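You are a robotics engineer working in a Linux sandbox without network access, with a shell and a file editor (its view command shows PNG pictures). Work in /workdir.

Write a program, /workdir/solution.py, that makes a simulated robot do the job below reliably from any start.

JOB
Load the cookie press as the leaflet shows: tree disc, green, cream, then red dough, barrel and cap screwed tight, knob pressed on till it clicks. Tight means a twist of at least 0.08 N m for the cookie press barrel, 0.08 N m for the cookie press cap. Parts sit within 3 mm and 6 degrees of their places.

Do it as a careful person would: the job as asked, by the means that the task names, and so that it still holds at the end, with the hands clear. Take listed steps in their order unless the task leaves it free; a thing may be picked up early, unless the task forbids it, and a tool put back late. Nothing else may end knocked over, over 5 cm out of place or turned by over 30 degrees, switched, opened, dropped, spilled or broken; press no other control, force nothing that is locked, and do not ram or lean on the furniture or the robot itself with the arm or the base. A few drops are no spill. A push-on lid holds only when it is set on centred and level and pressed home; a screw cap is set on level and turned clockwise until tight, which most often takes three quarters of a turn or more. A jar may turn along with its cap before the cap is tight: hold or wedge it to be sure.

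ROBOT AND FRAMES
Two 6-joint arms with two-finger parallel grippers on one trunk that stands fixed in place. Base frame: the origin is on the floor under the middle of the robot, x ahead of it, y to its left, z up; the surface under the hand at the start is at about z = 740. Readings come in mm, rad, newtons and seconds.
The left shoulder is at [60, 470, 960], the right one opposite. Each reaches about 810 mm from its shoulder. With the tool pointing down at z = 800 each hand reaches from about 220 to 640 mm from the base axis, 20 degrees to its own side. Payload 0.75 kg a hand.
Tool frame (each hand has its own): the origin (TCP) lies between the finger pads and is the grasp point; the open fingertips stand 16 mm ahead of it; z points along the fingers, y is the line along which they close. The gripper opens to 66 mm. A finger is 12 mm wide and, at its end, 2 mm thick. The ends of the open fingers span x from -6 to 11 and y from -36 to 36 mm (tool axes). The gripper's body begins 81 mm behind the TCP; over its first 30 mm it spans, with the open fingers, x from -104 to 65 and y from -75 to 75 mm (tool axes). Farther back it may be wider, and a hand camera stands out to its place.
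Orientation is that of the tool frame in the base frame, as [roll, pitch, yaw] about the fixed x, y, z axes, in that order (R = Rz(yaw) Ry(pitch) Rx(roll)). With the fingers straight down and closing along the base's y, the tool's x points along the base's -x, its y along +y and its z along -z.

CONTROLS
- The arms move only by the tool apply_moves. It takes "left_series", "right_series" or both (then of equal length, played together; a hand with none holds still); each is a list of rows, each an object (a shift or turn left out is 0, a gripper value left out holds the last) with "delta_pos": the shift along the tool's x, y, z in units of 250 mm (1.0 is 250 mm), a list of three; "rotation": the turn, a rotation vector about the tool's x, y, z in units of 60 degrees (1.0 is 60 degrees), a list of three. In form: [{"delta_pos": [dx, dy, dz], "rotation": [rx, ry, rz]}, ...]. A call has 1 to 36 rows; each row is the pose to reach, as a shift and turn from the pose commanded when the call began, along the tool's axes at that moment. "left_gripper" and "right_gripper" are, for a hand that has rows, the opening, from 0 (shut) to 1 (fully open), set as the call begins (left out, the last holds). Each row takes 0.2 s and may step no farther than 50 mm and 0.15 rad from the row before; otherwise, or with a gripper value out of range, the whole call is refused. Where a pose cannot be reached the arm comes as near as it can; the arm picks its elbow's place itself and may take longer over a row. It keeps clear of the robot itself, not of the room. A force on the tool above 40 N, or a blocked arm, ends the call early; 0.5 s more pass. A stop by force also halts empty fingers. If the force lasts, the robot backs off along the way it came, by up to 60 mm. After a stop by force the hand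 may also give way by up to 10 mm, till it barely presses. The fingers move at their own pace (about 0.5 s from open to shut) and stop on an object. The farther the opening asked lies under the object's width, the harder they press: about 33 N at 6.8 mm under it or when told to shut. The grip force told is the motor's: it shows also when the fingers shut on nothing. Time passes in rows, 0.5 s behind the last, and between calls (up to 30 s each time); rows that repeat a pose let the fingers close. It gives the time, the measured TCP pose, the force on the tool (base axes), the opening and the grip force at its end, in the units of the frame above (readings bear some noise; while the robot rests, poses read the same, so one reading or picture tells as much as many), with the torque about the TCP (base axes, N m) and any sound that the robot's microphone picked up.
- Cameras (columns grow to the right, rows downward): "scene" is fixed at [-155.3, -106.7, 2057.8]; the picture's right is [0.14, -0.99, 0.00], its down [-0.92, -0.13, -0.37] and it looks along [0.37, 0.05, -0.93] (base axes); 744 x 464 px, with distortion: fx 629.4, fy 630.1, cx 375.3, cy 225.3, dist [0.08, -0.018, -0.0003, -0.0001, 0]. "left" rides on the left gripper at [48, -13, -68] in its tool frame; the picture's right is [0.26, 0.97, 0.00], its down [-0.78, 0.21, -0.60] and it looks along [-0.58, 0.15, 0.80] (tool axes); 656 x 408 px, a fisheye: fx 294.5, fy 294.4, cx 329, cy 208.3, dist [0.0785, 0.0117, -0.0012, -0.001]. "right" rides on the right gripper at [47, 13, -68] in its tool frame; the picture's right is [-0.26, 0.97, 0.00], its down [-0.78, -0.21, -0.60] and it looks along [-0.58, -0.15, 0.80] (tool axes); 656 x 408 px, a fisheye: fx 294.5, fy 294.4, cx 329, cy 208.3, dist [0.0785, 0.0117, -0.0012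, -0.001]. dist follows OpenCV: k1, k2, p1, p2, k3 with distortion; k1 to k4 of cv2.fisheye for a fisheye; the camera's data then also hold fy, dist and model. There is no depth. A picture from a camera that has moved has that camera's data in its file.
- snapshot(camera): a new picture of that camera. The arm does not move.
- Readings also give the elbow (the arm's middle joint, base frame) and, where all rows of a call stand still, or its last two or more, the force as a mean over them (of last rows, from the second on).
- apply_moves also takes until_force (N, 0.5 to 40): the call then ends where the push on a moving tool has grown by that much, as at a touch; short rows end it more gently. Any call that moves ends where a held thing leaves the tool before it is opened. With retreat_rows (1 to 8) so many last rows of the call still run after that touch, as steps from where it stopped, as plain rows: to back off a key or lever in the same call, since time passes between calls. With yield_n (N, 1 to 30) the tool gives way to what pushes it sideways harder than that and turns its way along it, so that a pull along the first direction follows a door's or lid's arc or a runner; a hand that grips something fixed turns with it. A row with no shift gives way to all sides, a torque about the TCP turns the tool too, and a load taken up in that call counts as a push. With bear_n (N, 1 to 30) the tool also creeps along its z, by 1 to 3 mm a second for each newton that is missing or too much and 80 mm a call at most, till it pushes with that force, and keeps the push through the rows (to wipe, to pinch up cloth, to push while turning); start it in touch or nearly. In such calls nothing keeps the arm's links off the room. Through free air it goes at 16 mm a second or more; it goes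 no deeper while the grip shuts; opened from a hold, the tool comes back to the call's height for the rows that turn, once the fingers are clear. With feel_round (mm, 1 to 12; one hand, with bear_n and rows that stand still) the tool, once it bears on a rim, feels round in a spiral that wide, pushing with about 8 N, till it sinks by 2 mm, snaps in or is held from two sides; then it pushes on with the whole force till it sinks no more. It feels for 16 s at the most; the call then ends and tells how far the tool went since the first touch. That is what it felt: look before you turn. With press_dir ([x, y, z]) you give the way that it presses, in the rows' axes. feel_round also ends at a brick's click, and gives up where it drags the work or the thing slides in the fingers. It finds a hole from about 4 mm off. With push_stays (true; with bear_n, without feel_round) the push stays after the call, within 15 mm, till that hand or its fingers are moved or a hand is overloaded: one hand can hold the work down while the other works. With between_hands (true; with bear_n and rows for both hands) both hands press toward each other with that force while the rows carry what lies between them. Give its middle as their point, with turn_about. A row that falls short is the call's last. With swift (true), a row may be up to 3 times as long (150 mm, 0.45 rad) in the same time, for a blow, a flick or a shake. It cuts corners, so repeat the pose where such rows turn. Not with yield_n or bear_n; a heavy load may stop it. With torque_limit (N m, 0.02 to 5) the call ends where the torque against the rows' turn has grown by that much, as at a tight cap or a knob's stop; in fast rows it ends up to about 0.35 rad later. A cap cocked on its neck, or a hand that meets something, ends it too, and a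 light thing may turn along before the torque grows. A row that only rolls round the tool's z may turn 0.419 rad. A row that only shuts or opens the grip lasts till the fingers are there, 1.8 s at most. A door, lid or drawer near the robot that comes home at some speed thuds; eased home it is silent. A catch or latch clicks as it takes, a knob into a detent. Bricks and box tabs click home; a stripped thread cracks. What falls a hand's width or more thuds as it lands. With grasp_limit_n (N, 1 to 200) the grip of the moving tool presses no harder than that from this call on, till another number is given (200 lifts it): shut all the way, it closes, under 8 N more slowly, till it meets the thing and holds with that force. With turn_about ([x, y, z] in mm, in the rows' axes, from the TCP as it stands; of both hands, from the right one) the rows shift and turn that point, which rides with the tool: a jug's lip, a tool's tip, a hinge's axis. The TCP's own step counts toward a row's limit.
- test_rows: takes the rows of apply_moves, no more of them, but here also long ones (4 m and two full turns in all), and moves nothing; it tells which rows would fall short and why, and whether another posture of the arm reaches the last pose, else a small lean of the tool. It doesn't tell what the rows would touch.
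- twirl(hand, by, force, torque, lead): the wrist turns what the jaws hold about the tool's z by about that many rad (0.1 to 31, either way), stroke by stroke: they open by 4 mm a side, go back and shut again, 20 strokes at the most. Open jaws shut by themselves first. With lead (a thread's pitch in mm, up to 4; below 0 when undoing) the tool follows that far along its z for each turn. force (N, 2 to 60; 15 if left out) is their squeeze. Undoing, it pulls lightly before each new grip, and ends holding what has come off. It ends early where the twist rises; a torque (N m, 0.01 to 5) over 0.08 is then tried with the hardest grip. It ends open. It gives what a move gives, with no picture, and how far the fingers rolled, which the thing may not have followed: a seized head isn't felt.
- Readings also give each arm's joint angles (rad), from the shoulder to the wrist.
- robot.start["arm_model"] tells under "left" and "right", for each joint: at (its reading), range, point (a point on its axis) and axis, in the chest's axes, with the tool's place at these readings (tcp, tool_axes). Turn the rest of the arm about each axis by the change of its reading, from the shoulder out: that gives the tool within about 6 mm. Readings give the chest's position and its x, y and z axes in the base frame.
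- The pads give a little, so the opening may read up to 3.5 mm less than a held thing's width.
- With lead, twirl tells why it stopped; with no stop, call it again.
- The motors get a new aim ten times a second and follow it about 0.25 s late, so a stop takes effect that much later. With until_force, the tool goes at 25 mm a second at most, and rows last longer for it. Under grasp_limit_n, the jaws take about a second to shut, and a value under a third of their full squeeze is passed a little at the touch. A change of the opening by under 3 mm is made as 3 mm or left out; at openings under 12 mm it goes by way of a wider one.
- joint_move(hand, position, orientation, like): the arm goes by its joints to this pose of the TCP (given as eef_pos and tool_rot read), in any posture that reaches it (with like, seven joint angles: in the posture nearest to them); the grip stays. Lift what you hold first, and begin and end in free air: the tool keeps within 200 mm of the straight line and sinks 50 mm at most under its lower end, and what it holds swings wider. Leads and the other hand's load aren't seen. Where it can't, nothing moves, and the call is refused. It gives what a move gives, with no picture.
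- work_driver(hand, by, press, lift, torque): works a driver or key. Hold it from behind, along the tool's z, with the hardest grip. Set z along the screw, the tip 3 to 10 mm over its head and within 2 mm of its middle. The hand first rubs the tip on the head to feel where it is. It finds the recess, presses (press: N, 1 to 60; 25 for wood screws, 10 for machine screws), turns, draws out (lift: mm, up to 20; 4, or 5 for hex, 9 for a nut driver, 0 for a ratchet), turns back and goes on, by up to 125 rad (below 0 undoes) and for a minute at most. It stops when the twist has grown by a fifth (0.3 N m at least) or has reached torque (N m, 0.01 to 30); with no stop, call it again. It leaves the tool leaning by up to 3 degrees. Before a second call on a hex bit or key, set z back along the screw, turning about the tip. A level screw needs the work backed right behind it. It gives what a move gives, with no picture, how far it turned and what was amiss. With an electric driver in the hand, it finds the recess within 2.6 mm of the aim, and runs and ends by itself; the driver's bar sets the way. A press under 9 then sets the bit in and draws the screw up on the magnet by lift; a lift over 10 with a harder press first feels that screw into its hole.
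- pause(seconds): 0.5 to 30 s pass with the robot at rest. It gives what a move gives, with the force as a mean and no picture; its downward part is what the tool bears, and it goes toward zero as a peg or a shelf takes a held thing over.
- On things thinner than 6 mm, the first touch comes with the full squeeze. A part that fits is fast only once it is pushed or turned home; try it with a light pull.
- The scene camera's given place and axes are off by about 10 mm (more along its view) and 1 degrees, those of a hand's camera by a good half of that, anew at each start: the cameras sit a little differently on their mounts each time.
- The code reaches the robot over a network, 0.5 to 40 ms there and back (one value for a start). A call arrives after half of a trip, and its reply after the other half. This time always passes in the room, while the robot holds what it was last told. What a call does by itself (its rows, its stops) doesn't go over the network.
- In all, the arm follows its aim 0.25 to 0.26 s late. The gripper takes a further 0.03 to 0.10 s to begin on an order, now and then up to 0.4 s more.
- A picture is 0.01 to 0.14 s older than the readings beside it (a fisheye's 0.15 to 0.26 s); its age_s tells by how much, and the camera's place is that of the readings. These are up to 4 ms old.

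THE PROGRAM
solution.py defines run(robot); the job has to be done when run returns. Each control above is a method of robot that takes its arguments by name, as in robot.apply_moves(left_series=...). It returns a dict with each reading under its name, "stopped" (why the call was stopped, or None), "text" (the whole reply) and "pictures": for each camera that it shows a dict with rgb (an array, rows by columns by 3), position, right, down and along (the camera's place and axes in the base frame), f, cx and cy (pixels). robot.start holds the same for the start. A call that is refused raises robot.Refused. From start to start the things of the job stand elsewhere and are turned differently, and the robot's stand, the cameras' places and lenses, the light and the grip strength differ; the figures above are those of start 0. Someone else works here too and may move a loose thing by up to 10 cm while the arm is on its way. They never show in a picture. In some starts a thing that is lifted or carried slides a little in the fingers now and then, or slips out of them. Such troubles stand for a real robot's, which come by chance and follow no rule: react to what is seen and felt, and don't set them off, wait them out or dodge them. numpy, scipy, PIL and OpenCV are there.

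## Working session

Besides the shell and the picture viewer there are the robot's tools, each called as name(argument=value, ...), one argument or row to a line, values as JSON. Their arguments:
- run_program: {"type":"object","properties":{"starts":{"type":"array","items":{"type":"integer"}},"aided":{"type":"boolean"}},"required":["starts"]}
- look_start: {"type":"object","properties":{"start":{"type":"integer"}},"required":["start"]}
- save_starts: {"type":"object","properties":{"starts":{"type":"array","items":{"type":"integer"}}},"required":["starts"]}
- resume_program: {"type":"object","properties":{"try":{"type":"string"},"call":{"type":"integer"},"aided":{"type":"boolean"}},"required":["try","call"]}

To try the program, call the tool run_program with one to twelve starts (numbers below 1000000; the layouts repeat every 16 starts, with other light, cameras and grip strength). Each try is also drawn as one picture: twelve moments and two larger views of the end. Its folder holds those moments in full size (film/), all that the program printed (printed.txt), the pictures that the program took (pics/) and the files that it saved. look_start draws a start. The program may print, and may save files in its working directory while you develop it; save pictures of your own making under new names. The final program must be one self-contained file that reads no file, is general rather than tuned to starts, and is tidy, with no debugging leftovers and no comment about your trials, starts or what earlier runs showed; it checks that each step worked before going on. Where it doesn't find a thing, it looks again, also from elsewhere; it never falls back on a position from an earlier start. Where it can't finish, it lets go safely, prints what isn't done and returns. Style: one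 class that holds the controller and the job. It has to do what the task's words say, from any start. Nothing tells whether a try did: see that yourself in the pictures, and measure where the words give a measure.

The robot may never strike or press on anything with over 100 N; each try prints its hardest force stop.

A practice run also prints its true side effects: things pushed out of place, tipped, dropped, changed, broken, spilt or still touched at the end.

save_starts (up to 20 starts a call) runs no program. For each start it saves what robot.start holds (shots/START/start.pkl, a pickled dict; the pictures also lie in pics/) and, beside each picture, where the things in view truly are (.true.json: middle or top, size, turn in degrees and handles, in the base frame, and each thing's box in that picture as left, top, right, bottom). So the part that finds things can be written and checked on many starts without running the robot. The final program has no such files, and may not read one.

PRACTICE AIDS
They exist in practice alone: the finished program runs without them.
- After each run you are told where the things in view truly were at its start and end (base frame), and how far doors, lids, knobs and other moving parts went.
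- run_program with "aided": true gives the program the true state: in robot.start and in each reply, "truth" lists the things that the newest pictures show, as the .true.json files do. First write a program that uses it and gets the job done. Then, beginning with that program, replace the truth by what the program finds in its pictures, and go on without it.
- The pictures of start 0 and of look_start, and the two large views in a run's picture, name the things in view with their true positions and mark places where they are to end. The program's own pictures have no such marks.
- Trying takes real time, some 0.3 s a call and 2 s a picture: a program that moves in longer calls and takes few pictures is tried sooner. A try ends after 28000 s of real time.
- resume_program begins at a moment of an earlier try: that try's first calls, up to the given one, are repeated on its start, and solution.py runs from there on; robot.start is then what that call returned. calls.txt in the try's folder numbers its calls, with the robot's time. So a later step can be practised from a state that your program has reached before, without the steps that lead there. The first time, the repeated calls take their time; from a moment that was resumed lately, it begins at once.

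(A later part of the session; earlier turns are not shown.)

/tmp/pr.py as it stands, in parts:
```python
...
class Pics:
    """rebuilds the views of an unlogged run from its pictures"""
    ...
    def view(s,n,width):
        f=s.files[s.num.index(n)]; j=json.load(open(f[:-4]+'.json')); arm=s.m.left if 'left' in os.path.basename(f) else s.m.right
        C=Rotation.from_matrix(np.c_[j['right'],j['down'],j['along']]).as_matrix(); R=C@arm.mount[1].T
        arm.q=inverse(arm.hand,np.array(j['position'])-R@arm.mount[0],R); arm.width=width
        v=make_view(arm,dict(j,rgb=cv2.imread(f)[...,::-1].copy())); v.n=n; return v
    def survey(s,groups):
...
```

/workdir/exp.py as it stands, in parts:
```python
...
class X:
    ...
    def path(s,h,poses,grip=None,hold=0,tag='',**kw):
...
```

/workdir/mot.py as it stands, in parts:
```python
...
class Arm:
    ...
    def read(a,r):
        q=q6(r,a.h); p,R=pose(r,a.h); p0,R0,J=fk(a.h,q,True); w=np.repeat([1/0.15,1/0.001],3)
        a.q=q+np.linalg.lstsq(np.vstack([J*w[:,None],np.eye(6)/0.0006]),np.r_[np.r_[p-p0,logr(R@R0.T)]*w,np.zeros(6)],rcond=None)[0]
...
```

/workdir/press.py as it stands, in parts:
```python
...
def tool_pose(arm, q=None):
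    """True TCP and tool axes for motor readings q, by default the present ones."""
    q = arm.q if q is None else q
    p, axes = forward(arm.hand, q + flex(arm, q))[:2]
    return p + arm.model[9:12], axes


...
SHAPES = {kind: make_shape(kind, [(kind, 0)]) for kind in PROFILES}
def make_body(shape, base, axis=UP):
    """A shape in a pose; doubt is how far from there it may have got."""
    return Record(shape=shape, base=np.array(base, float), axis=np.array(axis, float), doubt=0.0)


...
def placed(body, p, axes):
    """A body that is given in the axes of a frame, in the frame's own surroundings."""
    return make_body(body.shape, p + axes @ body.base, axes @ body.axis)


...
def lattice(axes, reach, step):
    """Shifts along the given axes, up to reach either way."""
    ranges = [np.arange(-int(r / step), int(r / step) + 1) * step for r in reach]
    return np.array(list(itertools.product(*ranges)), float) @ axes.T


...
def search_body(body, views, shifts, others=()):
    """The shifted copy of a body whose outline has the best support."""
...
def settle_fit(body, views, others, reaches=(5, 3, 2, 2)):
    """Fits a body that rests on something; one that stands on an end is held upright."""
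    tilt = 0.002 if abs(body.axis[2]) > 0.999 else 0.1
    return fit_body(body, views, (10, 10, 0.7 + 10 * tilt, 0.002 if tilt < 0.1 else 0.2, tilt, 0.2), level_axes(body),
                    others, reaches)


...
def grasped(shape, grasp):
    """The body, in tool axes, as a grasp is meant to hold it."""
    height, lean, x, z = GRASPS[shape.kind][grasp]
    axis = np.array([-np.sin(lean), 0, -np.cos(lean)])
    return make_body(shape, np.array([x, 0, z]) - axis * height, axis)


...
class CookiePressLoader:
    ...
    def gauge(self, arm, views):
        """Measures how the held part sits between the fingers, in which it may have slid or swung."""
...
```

run_program(
  starts=[178,179,180,181,182,183,184,185,186,187,188,189],
)

```text
start 178: the program ran to its end; ended at 1023 s after 546 calls; force stops 0; side effects: none; picture: runs/060_start178/film.png
truly, at the start (base frame, mm): cookie press foot middle [488.0, 27.0, 764.0], turned -141.0 degrees; tree disc middle [330.0, 312.0, 761.0], turned -50.0 degrees; chilled green dough middle [430.0, -345.0, 760.0], turned -175.0 degrees; chilled cream dough middle [433.0, -201.0, 764.0], turned -13.0 degrees; chilled red dough middle [239.0, -252.0, 764.0], turned -160.0 degrees; cookie press plunger middle [513.0, 231.0, 800.0], turned -108.0 degrees; cookie press barrel middle [534.0, 161.0, 772.0], turned -122.0 degrees; cookie press cap middle [540.0, -262.0, 763.0], turned -151.0 degrees; cookie press knob middle [402.0, 398.0, 764.0], turned 15.0 degrees; flower disc middle [330.0, 227.0, 761.0], turned -50.0 degrees; blue work board middle [400.0, 67.0, 750.0], turned -90.0 degrees; star disc middle [330.0, 397.0, 761.0], turned -50.0 degrees; cookie press leaflet middle [738.0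, 70.0, 873.0], turned -79.0 degrees
truly, at the end (base frame, mm): cookie press foot middle [278.0, -91.0, 764.0], turned -153.0 degrees; chilled green dough middle [279.0, -92.0, 778.0], turned -166.0 degrees; chilled cream dough middle [278.0, -91.0, 806.0], turned 24.0 degrees; chilled red dough middle [278.0, -90.0, 834.0], turned 123.0 degrees; cookie press plunger middle [278.0, -91.0, 898.0], turned -101.0 degrees; cookie press barrel middle [278.0, -91.0, 827.0], turned 68.0 degrees; cookie press cap middle [278.0, -91.0, 890.0], turned -114.0 degrees; cookie press knob middle [278.0, -91.0, 950.0], turned -115.0 degrees; star disc middle [330.0, 397.0, 761.0], turned -50.0 degrees; flower disc middle [330.0, 227.0, 761.0], turned -50.0 degrees
The cookie press is loaded.

start 179: the program ran to its end; ended at 1201 s after 634 calls; force stops 0; side effects: none; picture: runs/060_start179/film.png
truly, at the start (base frame, mm): cookie press foot middle [359.0, 119.0, 764.0], turned 10.0 degrees; tree disc middle [385.0, 345.0, 761.0], turned -50.0 degrees; chilled green dough middle [550.0, -268.0, 764.0], turned -81.0 degrees; chilled cream dough middle [439.0, -207.0, 764.0], turned 99.0 degrees; chilled red dough middle [419.0, -46.0, 764.0], turned -64.0 degrees; cookie press plunger middle [573.0, 20.0, 800.0], turned -17.0 degrees; cookie press barrel middle [599.0, 142.0, 772.0], turned -145.0 degrees; cookie press cap middle [575.0, -50.0, 763.0], turned -90.0 degrees; cookie press knob middle [556.0, 465.0, 764.0], turned 106.0 degrees; flower disc middle [385.0, 260.0, 761.0], turned -50.0 degrees; star disc middle [385.0, 430.0, 761.0], turned -50.0 degrees; blue work board middle [455.0, 100.0, 750.0], turned -90.0 degrees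; cookie press leaflet middle [772.0, 114.0, 873.0], turned -90.0 degrees
truly, at the end (base frame, mm): cookie press foot middle [333.0, -191.0, 764.0], turned 41.0 degrees; chilled green dough middle [334.0, -191.0, 778.0], turned -19.0 degrees; chilled cream dough middle [334.0, -192.0, 806.0], turned 15.0 degrees; chilled red dough middle [334.0, -192.0, 834.0], turned -6.0 degrees; cookie press plunger middle [333.0, -192.0, 898.0], turned -102.0 degrees; cookie press barrel middle [333.0, -191.0, 827.0], turned 148.0 degrees; cookie press cap middle [333.0, -191.0, 890.0], turned -141.0 degrees; cookie press knob middle [333.0, -192.0, 950.0], turned 50.0 degrees; star disc middle [385.0, 430.0, 761.0], turned -50.0 degrees; flower disc middle [385.0, 260.0, 761.0], turned -50.0 degrees
The cookie press is loaded.

start 180: the program ran to its end; ended at 1082 s after 589 calls; force stops 0; side effects: none; picture: runs/060_start180/film.png
truly, at the start (base frame, mm): cookie press foot middle [427.0, -113.0, 764.0], turned -41.0 degrees; tree disc middle [384.0, 161.0, 761.0], turned -51.0 degrees; chilled green dough middle [305.0, -103.0, 764.0], turned -150.0 degrees; chilled cream dough middle [442.0, -358.0, 764.0], turned 119.0 degrees; chilled red dough middle [460.0, -294.0, 764.0], turned 37.0 degrees; cookie press plunger middle [532.0, -282.0, 800.0], turned -106.0 degrees; cookie press barrel middle [507.0, 120.0, 772.0], turned -95.0 degrees; cookie press cap middle [575.0, -126.0, 763.0], turned -81.0 degrees; cookie press knob middle [544.0, 256.0, 764.0], turned -41.0 degrees; flower disc middle [383.0, 76.0, 761.0], turned -51.0 degrees; star disc middle [385.0, 246.0, 761.0], turned -51.0 degrees; blue work board middle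 [451.0, -84.0, 750.0], turned -91.0 degrees
truly, at the end (base frame, mm): cookie press foot middle [326.0, -239.0, 764.0], turned -164.0 degrees; tree disc middle [325.0, -239.0, 762.0], turned 79.0 degrees; chilled green dough middle [326.0, -239.0, 778.0], turned 76.0 degrees; chilled cream dough middle [325.0, -238.0, 806.0], turned -40.0 degrees; chilled red dough middle [325.0, -240.0, 834.0], turned -37.0 degrees; cookie press plunger middle [326.0, -240.0, 898.0], turned 179.0 degrees; cookie press barrel middle [326.0, -239.0, 827.0], turned -114.0 degrees; cookie press cap middle [326.0, -239.0, 890.0], turned 178.0 degrees; cookie press knob middle [326.0, -240.0, 950.0], turned -66.0 degrees; star disc middle [385.0, 246.0, 761.0], turned -51.0 degrees
The cookie press is loaded.

start 181: the program ran to its end; ended at 1000 s after 538 calls; force stops 0; side effects: none; picture: runs/060_start181/film.png
truly, at the start (base frame, mm): cookie press foot middle [575.0, 32.0, 764.0], turned -140.0 degrees; tree disc middle [432.0, 208.0, 761.0], turned -52.0 degrees; chilled green dough middle [378.0, -116.0, 764.0], turned 22.0 degrees; chilled cream dough middle [447.0, -387.0, 764.0], turned 101.0 degrees; chilled red dough middle [509.0, -166.0, 764.0], turned -62.0 degrees; cookie press plunger middle [613.0, -213.0, 800.0], turned -110.0 degrees; cookie press barrel middle [576.0, 136.0, 772.0], turned -136.0 degrees; cookie press cap middle [570.0, -290.0, 763.0], turned 92.0 degrees; cookie press knob middle [565.0, 298.0, 764.0], turned -178.0 degrees; flower disc middle [430.0, 123.0, 761.0], turned -52.0 degrees; star disc middle [435.0, 293.0, 761.0], turned -52.0 degrees; blue work board middle [496.0, -39.0, 750.0], turned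 -92.0 degrees
truly, at the end (base frame, mm): cookie press foot middle [369.0, -214.0, 764.0], turned -59.0 degrees; chilled green dough middle [368.0, -215.0, 778.0], turned -45.0 degrees; chilled cream dough middle [369.0, -213.0, 806.0], turned 22.0 degrees; chilled red dough middle [370.0, -215.0, 834.0], turned -56.0 degrees; cookie press plunger middle [369.0, -214.0, 898.0], turned -138.0 degrees; cookie press barrel middle [369.0, -214.0, 827.0], turned -4.0 degrees; cookie press cap middle [369.0, -214.0, 890.0], turned -159.0 degrees; cookie press knob middle [369.0, -214.0, 950.0], turned 135.0 degrees; star disc middle [434.0, 293.0, 761.0], turned -52.0 degrees
The cookie press is loaded.

start 182: the program ran to its end; ended at 1352 s after 704 calls; force stops 0; side effects: none; picture: runs/060_start182/film.png
truly, at the start (base frame, mm): cookie press foot middle [556.0, -15.0, 764.0], turned -56.0 degrees; tree disc middle [481.0, 259.0, 761.0], turned -50.0 degrees; chilled green dough middle [396.0, -372.0, 764.0], turned 73.0 degrees; chilled cream dough middle [577.0, -272.0, 764.0], turned -4.0 degrees; chilled red dough middle [452.0, -105.0, 764.0], turned 127.0 degrees; cookie press plunger middle [611.0, -185.0, 800.0], turned 151.0 degrees; cookie press barrel middle [668.0, 265.0, 772.0], turned -1.0 degrees; cookie press cap middle [608.0, -340.0, 763.0], turned -86.0 degrees; cookie press knob middle [625.0, 350.0, 764.0], turned 96.0 degrees; blue work board middle [549.0, 14.0, 750.0], turned -90.0 degrees; flower disc middle [480.0, 174.0, 761.0], turned -50.0 degrees; star disc middle [481.0, 344.0, 761.0], turned -50.0 degrees
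truly, at the end (base frame, mm): cookie press foot middle [429.0, -174.0, 764.0], turned 176.0 degrees; chilled green dough middle [429.0, -175.0, 778.0], turned -1.0 degrees; chilled cream dough middle [428.0, -173.0, 806.0], turned 114.0 degrees; chilled red dough middle [430.0, -174.0, 834.0], turned -34.0 degrees; cookie press plunger middle [429.0, -175.0, 898.0], turned 102.0 degrees; cookie press barrel middle [429.0, -174.0, 827.0], turned 46.0 degrees; cookie press cap middle [429.0, -174.0, 890.0], turned -44.0 degrees; cookie press knob middle [429.0, -175.0, 950.0], turned -121.0 degrees; star disc middle [481.0, 344.0, 761.0], turned -50.0 degrees
The cookie press is loaded.

start 183: the program ran to its end; ended at 1584 s after 800 calls; force stops 0; side effects: none; picture: runs/060_start183/film.png
truly, at the start (base frame, mm): cookie press foot middle [343.0, -5.0, 764.0], turned -112.0 degrees; tree disc middle [335.0, 224.0, 761.0], turned -50.0 degrees; chilled green dough middle [386.0, -258.0, 764.0], turned 16.0 degrees; chilled cream dough middle [252.0, -285.0, 764.0], turned 116.0 degrees; chilled red dough middle [326.0, -360.0, 764.0], turned 61.0 degrees; cookie press plunger middle [473.0, -334.0, 800.0], turned 105.0 degrees; cookie press barrel middle [547.0, 265.0, 772.0], turned 58.0 degrees; cookie press cap middle [488.0, -262.0, 763.0], turned -153.0 degrees; cookie press knob middle [497.0, 357.0, 764.0], turned -38.0 degrees; flower disc middle [335.0, 139.0, 761.0], turned -50.0 degrees; star disc middle [335.0, 309.0, 761.0], turned -50.0 degrees; blue work board middle [405.0, -20.0, 750.0], turned -90.0 degrees
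truly, at the end (base frame, mm): cookie press foot middle [312.0, -81.0, 764.0], turned -36.0 degrees; chilled green dough middle [313.0, -82.0, 778.0], turned -148.0 degrees; chilled cream dough middle [313.0, -81.0, 806.0], turned 97.0 degrees; chilled red dough middle [312.0, -82.0, 834.0], turned 1.0 degrees; cookie press plunger middle [311.0, -82.0, 898.0], turned -110.0 degrees; cookie press barrel middle [312.0, -81.0, 827.0], turned -6.0 degrees; cookie press cap middle [312.0, -81.0, 890.0], turned 159.0 degrees; cookie press knob middle [311.0, -82.0, 950.0], turned -151.0 degrees; star disc middle [335.0, 309.0, 761.0], turned -50.0 degrees; flower disc middle [335.0, 139.0, 761.0], turned -50.0 degrees
The cookie press is loaded.

start 184: the program ran to its end; ended at 1223 s after 651 calls; force stops 0; side effects: none; picture: runs/060_start184/film.png
truly, at the start (base frame, mm): cookie press foot middle [332.0, -131.0, 764.0], turned -153.0 degrees; tree disc middle [338.0, 148.0, 761.0], turned -50.0 degrees; chilled green dough middle [262.0, -471.0, 764.0], turned -85.0 degrees; chilled cream dough middle [453.0, -469.0, 764.0], turned 166.0 degrees; chilled red dough middle [421.0, -190.0, 764.0], turned 83.0 degrees; cookie press plunger middle [558.0, -182.0, 800.0], turned -22.0 degrees; cookie press barrel middle [567.0, 166.0, 772.0], turned 64.0 degrees; cookie press cap middle [515.0, -274.0, 763.0], turned 47.0 degrees; cookie press knob middle [513.0, 248.0, 764.0], turned -16.0 degrees; flower disc middle [338.0, 63.0, 761.0], turned -50.0 degrees; star disc middle [337.0, 233.0, 761.0], turned -50.0 degrees; blue work board middle [409.0, -97.0, 750.0], turned -90.0 degrees; cookie press leaflet middle [707.0,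 -135.0, 873.0], turned -86.0 degrees
truly, at the end (base frame, mm): cookie press foot middle [288.0, -103.0, 764.0], turned -60.0 degrees; chilled green dough middle [288.0, -103.0, 778.0], turned -135.0 degrees; chilled cream dough middle [289.0, -104.0, 806.0], turned 98.0 degrees; chilled red dough middle [287.0, -103.0, 834.0], turned 14.0 degrees; cookie press plunger middle [287.0, -104.0, 898.0], turned 98.0 degrees; cookie press barrel middle [288.0, -103.0, 827.0], turned 170.0 degrees; cookie press cap middle [288.0, -103.0, 890.0], turned -18.0 degrees; cookie press knob middle [287.0, -104.0, 950.0], turned 71.0 degrees; star disc middle [337.0, 233.0, 761.0], turned -50.0 degrees
The cookie press is loaded.

start 185: the program ran to its end; ended at 1260 s after 653 calls; force stops 0; side effects: none; picture: runs/060_start185/film.png
truly, at the start (base frame, mm): cookie press foot middle [447.0, -76.0, 764.0], turned 46.0 degrees; tree disc middle [371.0, 168.0, 761.0], turned -50.0 degrees; chilled green dough middle [311.0, -67.0, 764.0], turned -112.0 degrees; chilled cream dough middle [423.0, -228.0, 764.0], turned 149.0 degrees; chilled red dough middle [485.0, -357.0, 764.0], turned 78.0 degrees; cookie press plunger middle [511.0, -262.0, 800.0], turned -151.0 degrees; cookie press barrel middle [585.0, -54.0, 772.0], turned -172.0 degrees; cookie press cap middle [560.0, -348.0, 763.0], turned -175.0 degrees; cookie press knob middle [550.0, 233.0, 764.0], turned -158.0 degrees; flower disc middle [372.0, 83.0, 761.0], turned -50.0 degrees; star disc middle [371.0, 253.0, 761.0], turned -50.0 degrees; blue work board middle [443.0, -77.0, 750.0], turned -90.0 degrees
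truly, at the end (base frame, mm): cookie press foot middle [406.0, -98.0, 764.0], turned 125.0 degrees; chilled green dough middle [407.0, -97.0, 778.0], turned 22.0 degrees; chilled cream dough middle [407.0, -98.0, 806.0], turned 177.0 degrees; chilled red dough middle [406.0, -99.0, 834.0], turned -3.0 degrees; cookie press plunger middle [405.0, -98.0, 898.0], turned 139.0 degrees; cookie press barrel middle [406.0, -98.0, 827.0], turned -155.0 degrees; cookie press cap middle [406.0, -98.0, 890.0], turned -34.0 degrees; cookie press knob middle [405.0, -98.0, 950.0], turned 99.0 degrees; star disc middle [371.0, 253.0, 761.0], turned -50.0 degrees
The cookie press is loaded.

start 186: the program ran to its end; ended at 1283 s after 666 calls; force stops 0; side effects: none; picture: runs/060_start186/film.png
truly, at the start (base frame, mm): cookie press foot middle [589.0, 210.0, 764.0], turned -155.0 degrees; tree disc middle [421.0, 383.0, 761.0], turned -48.0 degrees; chilled green dough middle [398.0, -252.0, 764.0], turned 13.0 degrees; chilled cream dough middle [339.0, -22.0, 764.0], turned -166.0 degrees; chilled red dough middle [455.0, -87.0, 764.0], turned 76.0 degrees; cookie press plunger middle [631.0, 67.0, 800.0], turned -158.0 degrees; cookie press barrel middle [639.0, 444.0, 772.0], turned 148.0 degrees; cookie press cap middle [559.0, -181.0, 763.0], turned -123.0 degrees; cookie press knob middle [573.0, 430.0, 764.0], turned 177.0 degrees; flower disc middle [423.0, 298.0, 761.0], turned -48.0 degrees; star disc middle [419.0, 468.0, 761.0], turned -48.0 degrees; blue work board middle [498.0, 140.0, 750.0], turned -88.0 degrees
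truly, at the end (base frame, mm): cookie press foot middle [387.0, -196.0, 764.0], turned 179.0 degrees; tree disc middle [387.0, -196.0, 762.0], turned -39.0 degrees; chilled green dough middle [387.0, -197.0, 778.0], turned -64.0 degrees; chilled cream dough middle [387.0, -196.0, 806.0], turned -153.0 degrees; chilled red dough middle [387.0, -197.0, 834.0], turned -170.0 degrees; cookie press plunger middle [386.0, -196.0, 898.0], turned 83.0 degrees; cookie press barrel middle [387.0, -196.0, 827.0], turned 34.0 degrees; cookie press cap middle [387.0, -196.0, 890.0], turned -76.0 degrees; cookie press knob middle [386.0, -196.0, 950.0], turned -63.0 degrees; star disc middle [419.0, 467.0, 761.0], turned -48.0 degrees; flower disc middle [423.0, 297.0, 761.0], turned -48.0 degrees
The cookie press is loaded.

start 187: the program ran to its end; ended at 1233 s after 611 calls; force stops 0; side effects: none; picture: runs/060_start187/film.png
truly, at the start (base frame, mm): cookie press foot middle [333.0, 47.0, 764.0], turned 103.0 degrees; tree disc middle [285.0, 245.0, 761.0], turned -50.0 degrees; chilled green dough middle [344.0, -299.0, 764.0], turned -24.0 degrees; chilled cream dough middle [236.0, -2.0, 764.0], turned 25.0 degrees; chilled red dough middle [340.0, -90.0, 764.0], turned -118.0 degrees; cookie press plunger middle [419.0, -351.0, 800.0], turned 86.0 degrees; cookie press barrel middle [499.0, 69.0, 772.0], turned 160.0 degrees; cookie press cap middle [494.0, -77.0, 763.0], turned 118.0 degrees; cookie press knob middle [470.0, 356.0, 764.0], turned -177.0 degrees; flower disc middle [285.0, 160.0, 761.0], turned -50.0 degrees; blue work board middle [355.0, 0.0, 750.0], turned -90.0 degrees; star disc middle [285.0, 330.0,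 761.0], turned -50.0 degrees; cookie press leaflet middle [662.0, 54.0, 873.0], turned -87.0 degrees
truly, at the end (base frame, mm): cookie press foot middle [410.0, -173.0, 764.0], turned 165.0 degrees; chilled green dough middle [409.0, -173.0, 778.0], turned -11.0 degrees; chilled cream dough middle [410.0, -171.0, 806.0], turned 96.0 degrees; chilled red dough middle [410.0, -174.0, 834.0], turned 21.0 degrees; cookie press plunger middle [410.0, -173.0, 898.0], turned -147.0 degrees; cookie press barrel middle [410.0, -173.0, 827.0], turned -7.0 degrees; cookie press cap middle [410.0, -173.0, 890.0], turned -39.0 degrees; cookie press knob middle [410.0, -173.0, 950.0], turned -96.0 degrees; star disc middle [285.0, 330.0, 761.0], turned -50.0 degrees; flower disc middle [285.0, 160.0, 761.0], turned -50.0 degrees
The cookie press is loaded.

start 188: the program ran to its end; ended at 1135 s after 607 calls; force stops 0; side effects: none; picture: runs/060_start188/film.png
truly, at the start (base frame, mm): cookie press foot middle [340.0, -17.0, 764.0], turned 153.0 degrees; tree disc middle [285.0, 195.0, 761.0], turned -50.0 degrees; chilled green dough middle [377.0, -244.0, 764.0], turned -1.0 degrees; chilled cream dough middle [222.0, -334.0, 764.0], turned 57.0 degrees; chilled red dough middle [341.0, -409.0, 764.0], turned -5.0 degrees; cookie press plunger middle [480.0, -122.0, 800.0], turned 98.0 degrees; cookie press barrel middle [485.0, -20.0, 772.0], turned 67.0 degrees; cookie press cap middle [504.0, -388.0, 763.0], turned 93.0 degrees; cookie press knob middle [383.0, 274.0, 764.0], turned -50.0 degrees; flower disc middle [285.0, 110.0, 761.0], turned -50.0 degrees; blue work board middle [355.0, -50.0, 750.0], turned -90.0 degrees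; star disc middle [285.0, 280.0, 761.0], turned -50.0 degrees; cookie press leaflet middle [662.0, -56.0, 873.0], turned -86.0 degrees
truly, at the end (base frame, mm): cookie press foot middle [297.0, -93.0, 764.0], turned -22.0 degrees; tree disc middle [297.0, -94.0, 762.0], turned -150.0 degrees; chilled green dough middle [298.0, -93.0, 778.0], turned -81.0 degrees; chilled cream dough middle [296.0, -94.0, 806.0], turned 4.0 degrees; chilled red dough middle [298.0, -93.0, 834.0], turned -56.0 degrees; cookie press plunger middle [296.0, -93.0, 898.0], turned 49.0 degrees; cookie press barrel middle [297.0, -93.0, 827.0], turned 96.0 degrees; cookie press cap middle [297.0, -93.0, 890.0], turned 42.0 degrees; cookie press knob middle [296.0, -93.0, 950.0], turned 59.0 degrees; star disc middle [285.0, 280.0, 761.0], turned -50.0 degrees
The cookie press is loaded.

start 189: the program ran to its end; ended at 1184 s after 633 calls; force stops 0; side effects: none; picture: runs/060_start189/film.png
truly, at the start (base frame, mm): cookie press foot middle [362.0, 20.0, 764.0], turned 38.0 degrees; tree disc middle [328.0, 298.0, 761.0], turned -49.0 degrees; chilled green dough middle [267.0, -125.0, 764.0], turned 118.0 degrees; chilled cream dough middle [321.0, -330.0, 764.0], turned -13.0 degrees; chilled red dough middle [402.0, -355.0, 760.0], turned -40.0 degrees; cookie press plunger middle [466.0, 212.0, 800.0], turned 23.0 degrees; cookie press barrel middle [550.0, 98.0, 772.0], turned -24.0 degrees; cookie press cap middle [468.0, -252.0, 763.0], turned -83.0 degrees; cookie press knob middle [522.0, 378.0, 764.0], turned 144.0 degrees; flower disc middle [329.0, 213.0, 761.0], turned -49.0 degrees; blue work board middle [402.0, 55.0, 750.0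], turned -89.0 degrees; star disc middle [326.0, 383.0, 761.0], turned -49.0 degrees; cookie press leaflet middle [736.0, 11.0, 873.0], turned -82.0 degrees
truly, at the end (base frame, mm): cookie press foot middle [401.0, -124.0, 764.0], turned 87.0 degrees; chilled green dough middle [401.0, -124.0, 778.0], turned -14.0 degrees; chilled cream dough middle [400.0, -125.0, 806.0], turned -83.0 degrees; chilled red dough middle [401.0, -125.0, 834.0], turned -37.0 degrees; cookie press plunger middle [400.0, -124.0, 898.0], turned -48.0 degrees; cookie press barrel middle [401.0, -124.0, 827.0], turned 18.0 degrees; cookie press cap middle [401.0, -124.0, 890.0], turned -153.0 degrees; cookie press knob middle [400.0, -124.0, 950.0], turned 119.0 degrees; star disc middle [326.0, 383.0, 761.0], turned -49.0 degrees; flower disc middle [329.0, 213.0, 761.0], turned -49.0 degrees
The cookie press is loaded.
```

```bash
cd /workdir; cmp press.py solution.py && echo same; for d in runs/060_*; do echo "$d calls $(wc -l < $d/calls.txt) joint_moves at: $(awk '$4=="joint_move" && $1>6 {printf "%s(%ds) ", $1, $2}' $d/calls.txt)  looks: $(awk '{printf "%s", ($4=="snapshot"?"S":".")}' $d/calls.txt | cut -c62- | grep -o '\(\.\{1,2\}S\)\{12,\}' | wc -l)"; done
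```

```text
same
runs/060_start178 calls 546 joint_moves at:   looks: 1
runs/060_start179 calls 634 joint_moves at: 129(266s) 130(267s)   looks: 1
runs/060_start180 calls 589 joint_moves at:   looks: 2
runs/060_start181 calls 538 joint_moves at:   looks: 0
runs/060_start182 calls 704 joint_moves at:   looks: 0
runs/060_start183 calls 800 joint_moves at:   looks: 1
runs/060_start184 calls 651 joint_moves at: 216(424s) 217(425s)   looks: 0
runs/060_start185 calls 653 joint_moves at:   looks: 0
runs/060_start186 calls 666 joint_moves at:   looks: 0
runs/060_start187 calls 611 joint_moves at: 200(393s) 201(394s) 437(894s) 438(895s)   looks: 1
runs/060_start188 calls 607 joint_moves at:   looks: 1
runs/060_start189 calls 633 joint_moves at:   looks: 0
```

View /workdir/runs/060_start183/film.png

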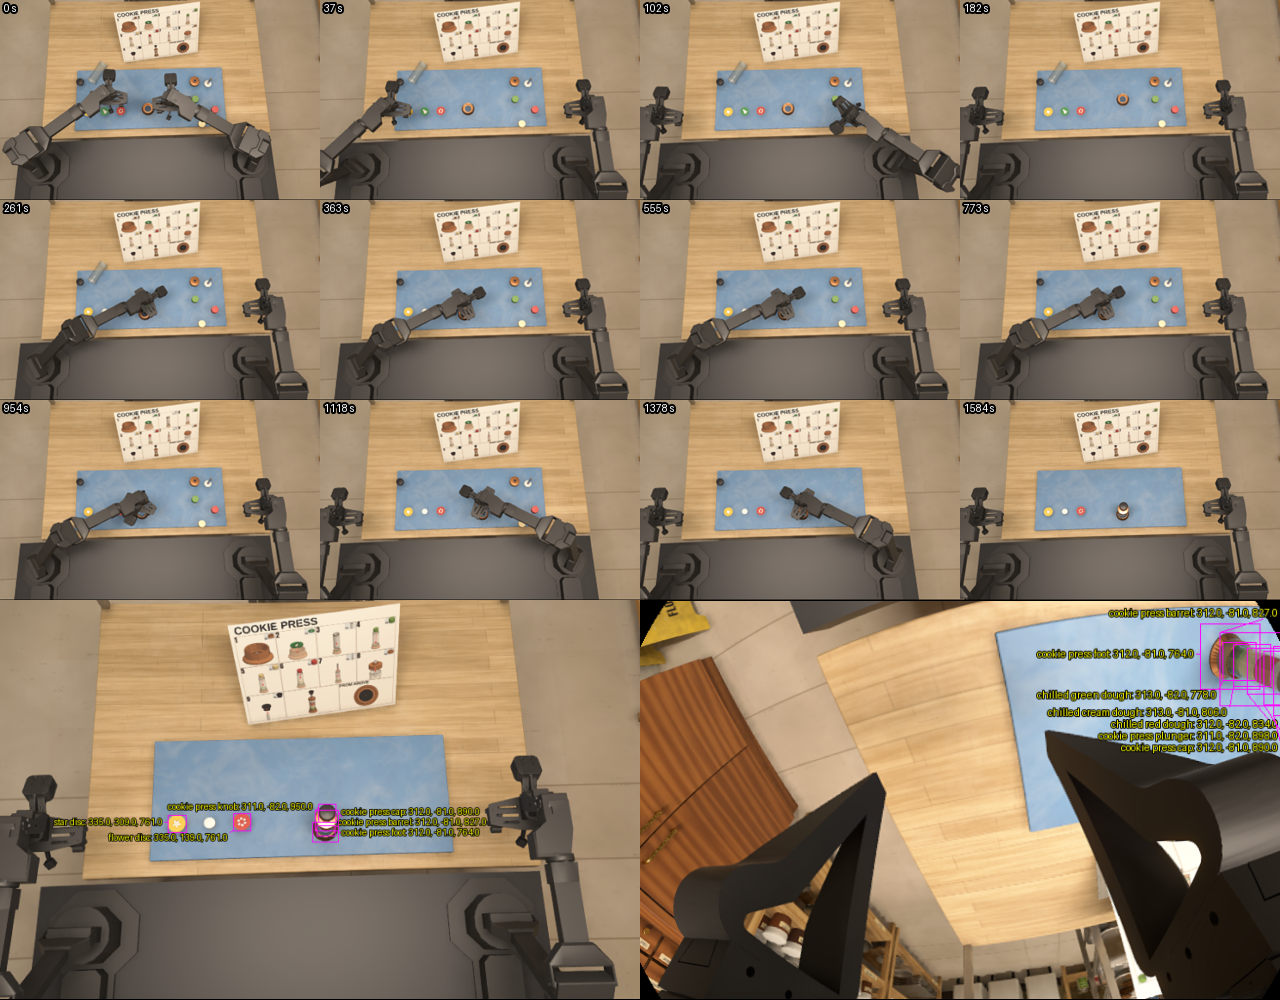

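```bash
cd /workdir; cat > /tmp/t18.py <<'E'
import cv2,numpy as np,glob,os,sys
rows=[]
def pics(d):
    F=[f for f in sorted(glob.glob(d+'/pics/*.png'),key=lambda f:int(os.path.basename(f).split('_')[0])) if '/000_' not in f]
    C=[(int(l.split()[0]),l.split()[1]) for l in open(d+'/calls.txt') if l.split()[3]=='snapshot']; assert len(F)==len(C),(len(F),len(C)); return list(zip(C,F))
for s,c in ((179,129),(184,216),(187,200),(187,437)):
    P=pics('runs/060_start%d'%s); k=sum(p[0][0]<c for p in P); r=[]
    for (n,t),f in P[k-2:k+3]:
        im=cv2.resize(cv2.imread(f),(328,204),interpolation=cv2.INTER_AREA); cv2.putText(im,'%d c%d %s'%(s,n,t),(3,14),0,.5,(0,255,255)); r.append(im)
    rows.append(np.hstack(r))
P=pics('runs/060_start183'); print([(n,t) for (n,t),f in P if 330<float(t)<1000])
cv2.imwrite('/tmp/m.png',np.vstack(rows))
E
./py /tmp/t18.py
```

```text
[(151, '330.5'), (153, '333.1'), (160, '343.4'), (162, '345.9'), (274, '590.8'), (282, '602.4'), (284, '605.1'), (286, '609.3'), (289, '621.1'), (292, '629.8'), (294, '632.2'), (296, '635.9'), (298, '641.7'), (301, '653.1'), (304, '661.0'), (306, '663.9'), (308, '668.1'), (311, '680.5'), (314, '689.6'), (316, '692.0'), (318, '695.7'), (320, '701.3'), (323, '712.7'), (326, '726.5'), (328, '728.0'), (330, '729.5'), (332, '733.6'), (334, '736.2'), (341, '746.2'), (343, '748.9'), (376, '818.7'), (378, '821.0'), (381, '829.5'), (389, '842.6'), (391, '844.2'), (393, '845.7'), (395, '853.1'), (397, '856.0'), (405, '869.9'), (413, '884.1'), (415, '887.0'), (423, '903.1'), (431, '919.2'), (433, '921.8'), (440, '931.9'), (442, '934.5')]
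```

View /tmp/m.png

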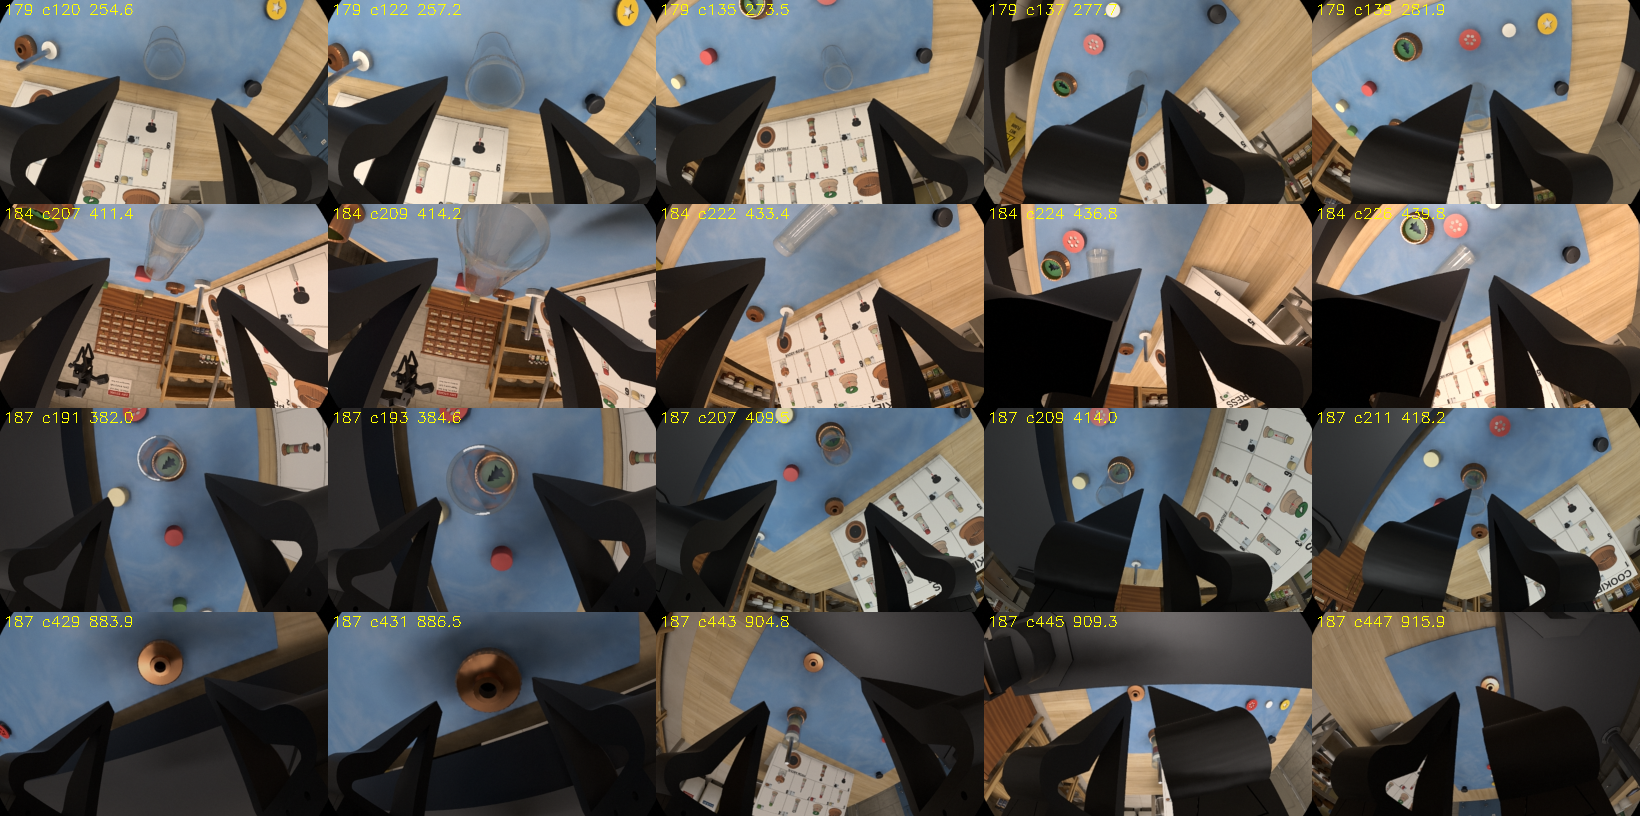

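```bash
cd /workdir; cat > /tmp/sk.py <<'E'
import re,glob,sys
for k in sys.argv[1:]:
    out=[]
    for d in sorted(glob.glob('runs/%s_*'%k)):
        inb=False; cur=None
        for l in open(d+'/log.txt'):
            if '> fit_barrel' in l: inb=True
            if '> fit_dough' in l: inb=False
            if not inb: continue
            if '> enter' in l: cur=[]
            m=re.search(r'= sink .*-> (\S+)',l)
            if m and cur is not None: cur.append(m.group(1))
            m=re.search(r'= bear left 12 z (\S+)',l)
            if cur is not None and (m or '! enter' in l): out.append('%s:%s>%s'%(d[-3:],','.join(x[:-1] for x in cur[:7]),m.group(1) if m else 'FAIL')); cur=None
    print(k,' '.join(out))
E
python3 /tmp/sk.py 052 053 059; sed -n '160,275p' runs/060_start183/calls.txt | awk '{d=$2-p; p=$2; printf "%.1f ", d} END{print ""}'; cat > /tmp/t19.py <<'E'
import cv2,numpy as np,glob,os
exec(open('/tmp/t18.py').read().split('for s,c')[0])
P=pics('runs/060_start183'); r=[]
for (n,t),f in P:
    if n in (160,162,274,341,343,440):
        im=cv2.imread(f)[:330,150:510].copy(); cv2.putText(im,'c%d %s'%(n,os.path.basename(f)),(3,14),0,.5,(0,255,255)); r.append(im)
cv2.imwrite('/tmp/m.png',np.vstack([np.hstack(r[:3]),np.hstack(r[3:])]))
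print([os.path.basename(f) for (n,t),f in P[:30]]); print([(n,os.path.basename(f)) for (n,t),f in P if 120<n<165])
E
./py /tmp/t19.py
```

```text
052 138:5.5,-9.7,5.4,-7.9,5.5,-8.0,5.6>FAIL
053 
059 
343.4 2.5 0.0 3.5 2.3 2.6 2.3 2.4 2.3 1.5 1.5 2.3 2.3 2.3 2.4 2.3 2.3 2.4 2.3 2.3 2.3 2.3 2.4 1.6 1.5 2.3 2.3 2.3 2.3 2.3 2.3 2.3 2.5 2.2 2.4 1.5 1.5 2.3 2.3 2.3 2.3 2.5 2.4 2.3 2.3 2.3 2.4 2.3 2.3 1.5 1.5 2.3 2.4 2.3 2.3 2.3 2.3 2.3 2.3 1.5 1.5 2.4 2.3 2.3 2.3 2.3 1.5 1.5 2.3 2.4 2.3 2.3 2.3 2.3 2.3 2.3 2.4 2.3 2.3 1.5 1.5 2.5 2.3 2.3 1.6 1.5 2.3 2.3 2.3 2.3 2.3 2.4 2.4 2.4 2.4 2.3 2.3 2.3 2.3 1.5 1.6 2.4 2.3 2.3 2.3 2.3 2.3 2.4 2.2 1.6 1.5 2.1 4.0 2.3 0.1 2.7 
['010_left.png', '012_left.png', '015_left.png', '019_right.png', '021_right.png', '024_right.png', '028_left.png', '030_left.png', '033_left.png', '037_left.png', '040_left.png', '042_left.png', '044_left.png', '047_left.png', '051_left.png', '055_right.png', '057_right.png', '060_right.png', '064_right.png', '067_right.png', '069_right.png', '071_right.png', '074_right.png', '078_right.png', '083_left.png', '085_left.png', '090_right.png', '092_right.png', '095_right.png', '097_right.png']
[(127, '154_left.png'), (129, '156_left.png'), (131, '159_left.png'), (133, '161_left.png'), (135, '163_left.png'), (143, '172_left.png'), (151, '181_left.png'), (153, '183_left.png'), (160, '191_left.png'), (162, '193_left.png')]
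```

View /tmp/m.png

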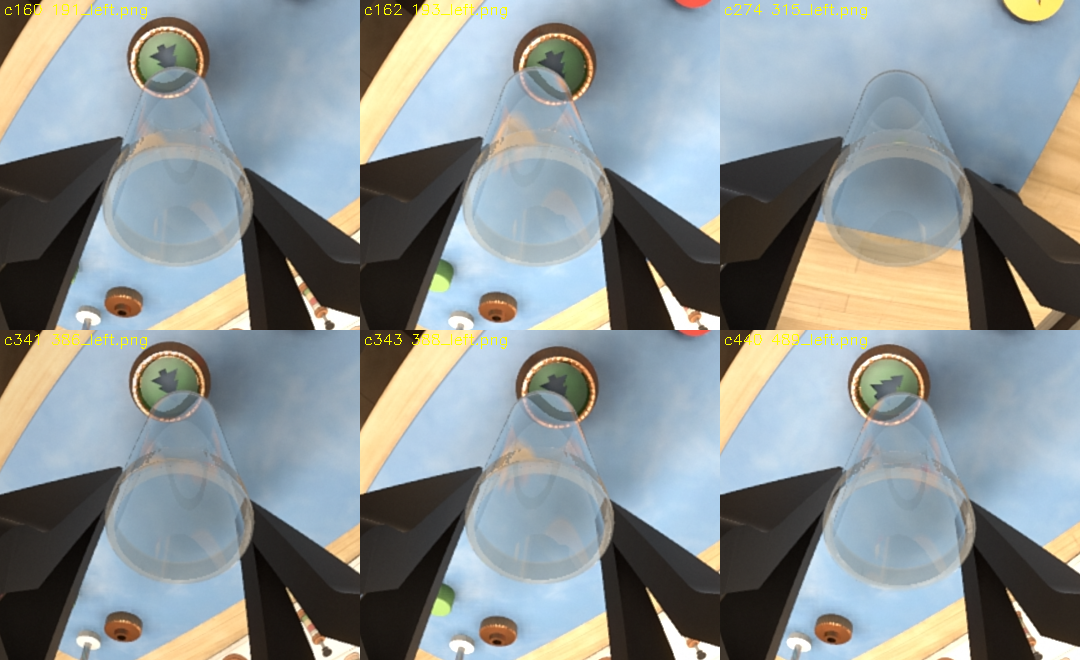

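```bash
cd /workdir; grep -n -A45 "> enter left" runs/059_start166/log.txt | grep "sink\|bear\|enter" | head -12 | cut -c1-120
```

```text
95: 143  298.1    > enter left [429.2 106.3 777.8] .
102- 150  314.7      = sink left 771.79 0.00 -> 2.16 
105- 151  315.9      = bear left 12  z 764.7 F [-2.0, 2.9, 7.5]
111- 162  338.7      = bear left 12  z 764.0 F [8.4, -8.4, 18.6]
184: 236  471.7    > enter left [426.5 117.4 777.8] .
192- 244  490.7      = sink left 771.78 0.00 -> 5.23 
193- 245  492.2      = sink left 789.78 0.00 -> -7.79 
196- 248  498.4      = sink left 771.78 0.00 -> -0.14 
199- 249  499.5      = bear left 12  z 771.1 F [-1.2, 2.0, 19.3]
205- 260  522.6      = bear left 12  z 769.0 F [-0.3, -0.6, 12.9]
214- 274  551.9      = bear left 12  z 767.5 F [7.3, -7.2, 18.0]
223- 288  580.9      = bear left 12  z 764.5 F [0.9, -0.9, 18.5]
```

```bash
cd /workdir; sed -i 's/= bear left 12 z/= bear left 12 +z/' /tmp/sk.py; python3 /tmp/sk.py 052 053 059; cat > /tmp/t20.py <<'E'
import sys; sys.path.insert(0,'/tmp')
from pr import *
P=Pics('runs/060_start183',183); m=P.m
P.survey([[10,12,15],[19,21,24],[28,30,33,37,40,42,44,47,51],[55,57,60,64,67,69,71,74,78]])
print('board',m.board); a=m.left
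for ns in ((191,193),(386,388)):
    V=[P.view(n,44.8) for n in ns]; a.held=Record(name='barrel',body=grasped(SHAPES['barrel'],0),grasp=0,dropped=False)
    m.gauge(a,V); print(ns,a.held.body.base,np.round(a.held.body.axis,3).tolist(),a.held.body.match)
    f=make_body(SHAPES['foot'],np.r_[placed(a.held.body,*tool_pose(a,V[1].q)).base[:2],750]); f=settle_fit(search_body(f,V,lattice(np.eye(3),(30,30,0),1)),V,[]); print(' foot from these',f.base,f.match)
a.held=None
V=[P.view(n,65.9) for n in (154,156,159)]; f=settle_fit(search_body(f,V,lattice(np.eye(3),(14,14,0),.7)),V,[]); print('foot inspect',f.base,f.match)
E
cat > solution.py <<'E'
def run(robot):
    r = robot.snapshot(camera="left")
    for t in r.get("truth") or []:
        if "barrel" in t["name"] or "foot" in t["name"] or "tree" in t["name"]:
            print(t["name"], t["centre"], t["tilt"])
    print({k: v for k, v in robot.start.items() if k.startswith("left_")})
E
```

```text
052 121:2.7>763.7 121:1.2>769.7 132:2.3>768.0 133:3.4>775.2 135:4.1,0.6>764.2 135:3.7,-3.2>768.5 136:3.4>764.6 136:2.6>769.0 137:2.4>764.6 137:6.0,-8.3,0.2>767.4 138:-2.0>768.0 138:5.5,-9.7,5.4,-7.9,5.5,-8.0,5.6>FAIL 139:6.9,-7.7,1.3>771.6 140:3.9,1.0>765.4 140:6.7,-11.1,-0.4>771.4 141:6.4,-3.4,7.1,-10.0,1.8>765.9 141:3.4>769.0 142:1.6>772.0
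053 134:-0.7>762.9 134:2.5>768.5 143:1.3>769.1 144:11.0,-7.0,2.5>760.3 144:5.7,-9.2,1.2>767.2 144:4.2,-0.1>772.9 145:3.5,0.3>772.3 146:4.9,-2.7>765.2 146:1.9>772.0 147:-0.1>770.4 148:4.9,-2.2>770.5 149:1.8>771.5 150:7.5,-9.9,7.7,-9.3,4.9,0.2>765.9 150:3.2>768.4 151:10.6,-7.1,-2.2>769.3 151:1.4>771.2 152:1.0>762.2 152:3.4>767.3 153:0.0>764.4 153:2.3>769.0
059 166:2.1>764.7 166:5.2,-7.7,-0.1>771.1 167:-0.3>764.9 167:1.8>771.5 168:0.9>765.1 168:1.9>770.5 169:2.7>764.7 169:1.1>770.5 170:7.3,-9.3,7.1,-9.7,0.1>764.3 170:-0.4>769.8 171:2.4>771.8 172:2.6>765.7 172:2.9>771.7 173:3.0>764.6 173:6.1,-4.5,1.4>770.1 174:3.0>771.5 175:2.6>771.1 176:-0.3>765.0 176:0.4>771.6 177:0.3>772.0
```

save_starts(
  starts=[183],
)

```text
shots/183: start.pkl, pics/000_scene.true.json, pics/000_right.true.json, pics/000_left.true.json
```

resume_program(
  try="060_start183",
  call=169,
  aided=true,
)

```text
start 183: the program ran to its end; ended at 363 s after 1 calls; force stops 0; side effects: press barrel is still touched; picture: runs/062_start183/film.png
truly, at the start (base frame, mm): cookie press foot middle [343.0, -5.0, 764.0], turned -112.0 degrees; tree disc middle [335.0, 224.0, 761.0], turned -50.0 degrees; chilled green dough middle [386.0, -258.0, 764.0], turned 16.0 degrees; chilled cream dough middle [252.0, -285.0, 764.0], turned 116.0 degrees; chilled red dough middle [326.0, -360.0, 764.0], turned 61.0 degrees; cookie press plunger middle [473.0, -334.0, 800.0], turned 105.0 degrees; cookie press barrel middle [547.0, 265.0, 772.0], turned 58.0 degrees; cookie press cap middle [488.0, -262.0, 763.0], turned -153.0 degrees; cookie press knob middle [497.0, 357.0, 764.0], turned -38.0 degrees; flower disc middle [335.0, 139.0, 761.0], turned -50.0 degrees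; star disc middle [335.0, 309.0, 761.0], turned -50.0 degrees; blue work board middle [405.0, -20.0, 750.0], turned -90.0 degrees
truly, at the end (base frame, mm): cookie press foot middle [315.0, 15.0, 764.0], turned -49.0 degrees; tree disc middle [315.0, 15.0, 762.0], turned -111.0 degrees; chilled green dough middle [386.0, -258.0, 764.0], turned 16.0 degrees; chilled cream dough middle [252.0, -285.0, 764.0], turned 116.0 degrees; chilled red dough middle [326.0, -360.0, 764.0], turned 61.0 degrees; cookie press plunger middle [473.0, -334.0, 800.0], turned 105.0 degrees; cookie press barrel middle [317.0, 12.0, 841.0], turned -117.0 degrees; cookie press cap middle [488.0, -262.0, 763.0], turned -153.0 degrees; cookie press knob middle [497.0, 357.0, 764.0], turned -38.0 degrees; blue work board middle [405.0, -20.0, 750.0], turned -90.0 degrees; flower disc middle [335.0, 139.0, 761.0], turned -50.0 degrees; star disc middle [335.0, 309.0, 761.0], turned -50.0 degrees; cookie press leaflet middle [735.0, -72.0, 873.0], turned -83.0 degrees
cookie press foot [315.0, 15.0, 764.0] 0
tree disc [315.0, 15.0, 762.0] 0
cookie press barrel [317.0, 12.0, 841.0] 179
{'left_eef_pos': [315.0, 18.2, 895.9], 'left_tool_rot': [-3.094, -0.019, 2.166], 'left_wrist_force': [-3.9, 7.2, 7.5], 'left_wrist_torque': [-0.14, -0.18, 0.01], 'left_width': 44.2, 'left_grip_force': 32.9, 'left_joint angles': [1.038, 0.653, 0.0, 1.141, 0.049, 1.363, 0.052], 'left_elbow': [176.1, 271.9, 1162.1]}
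```

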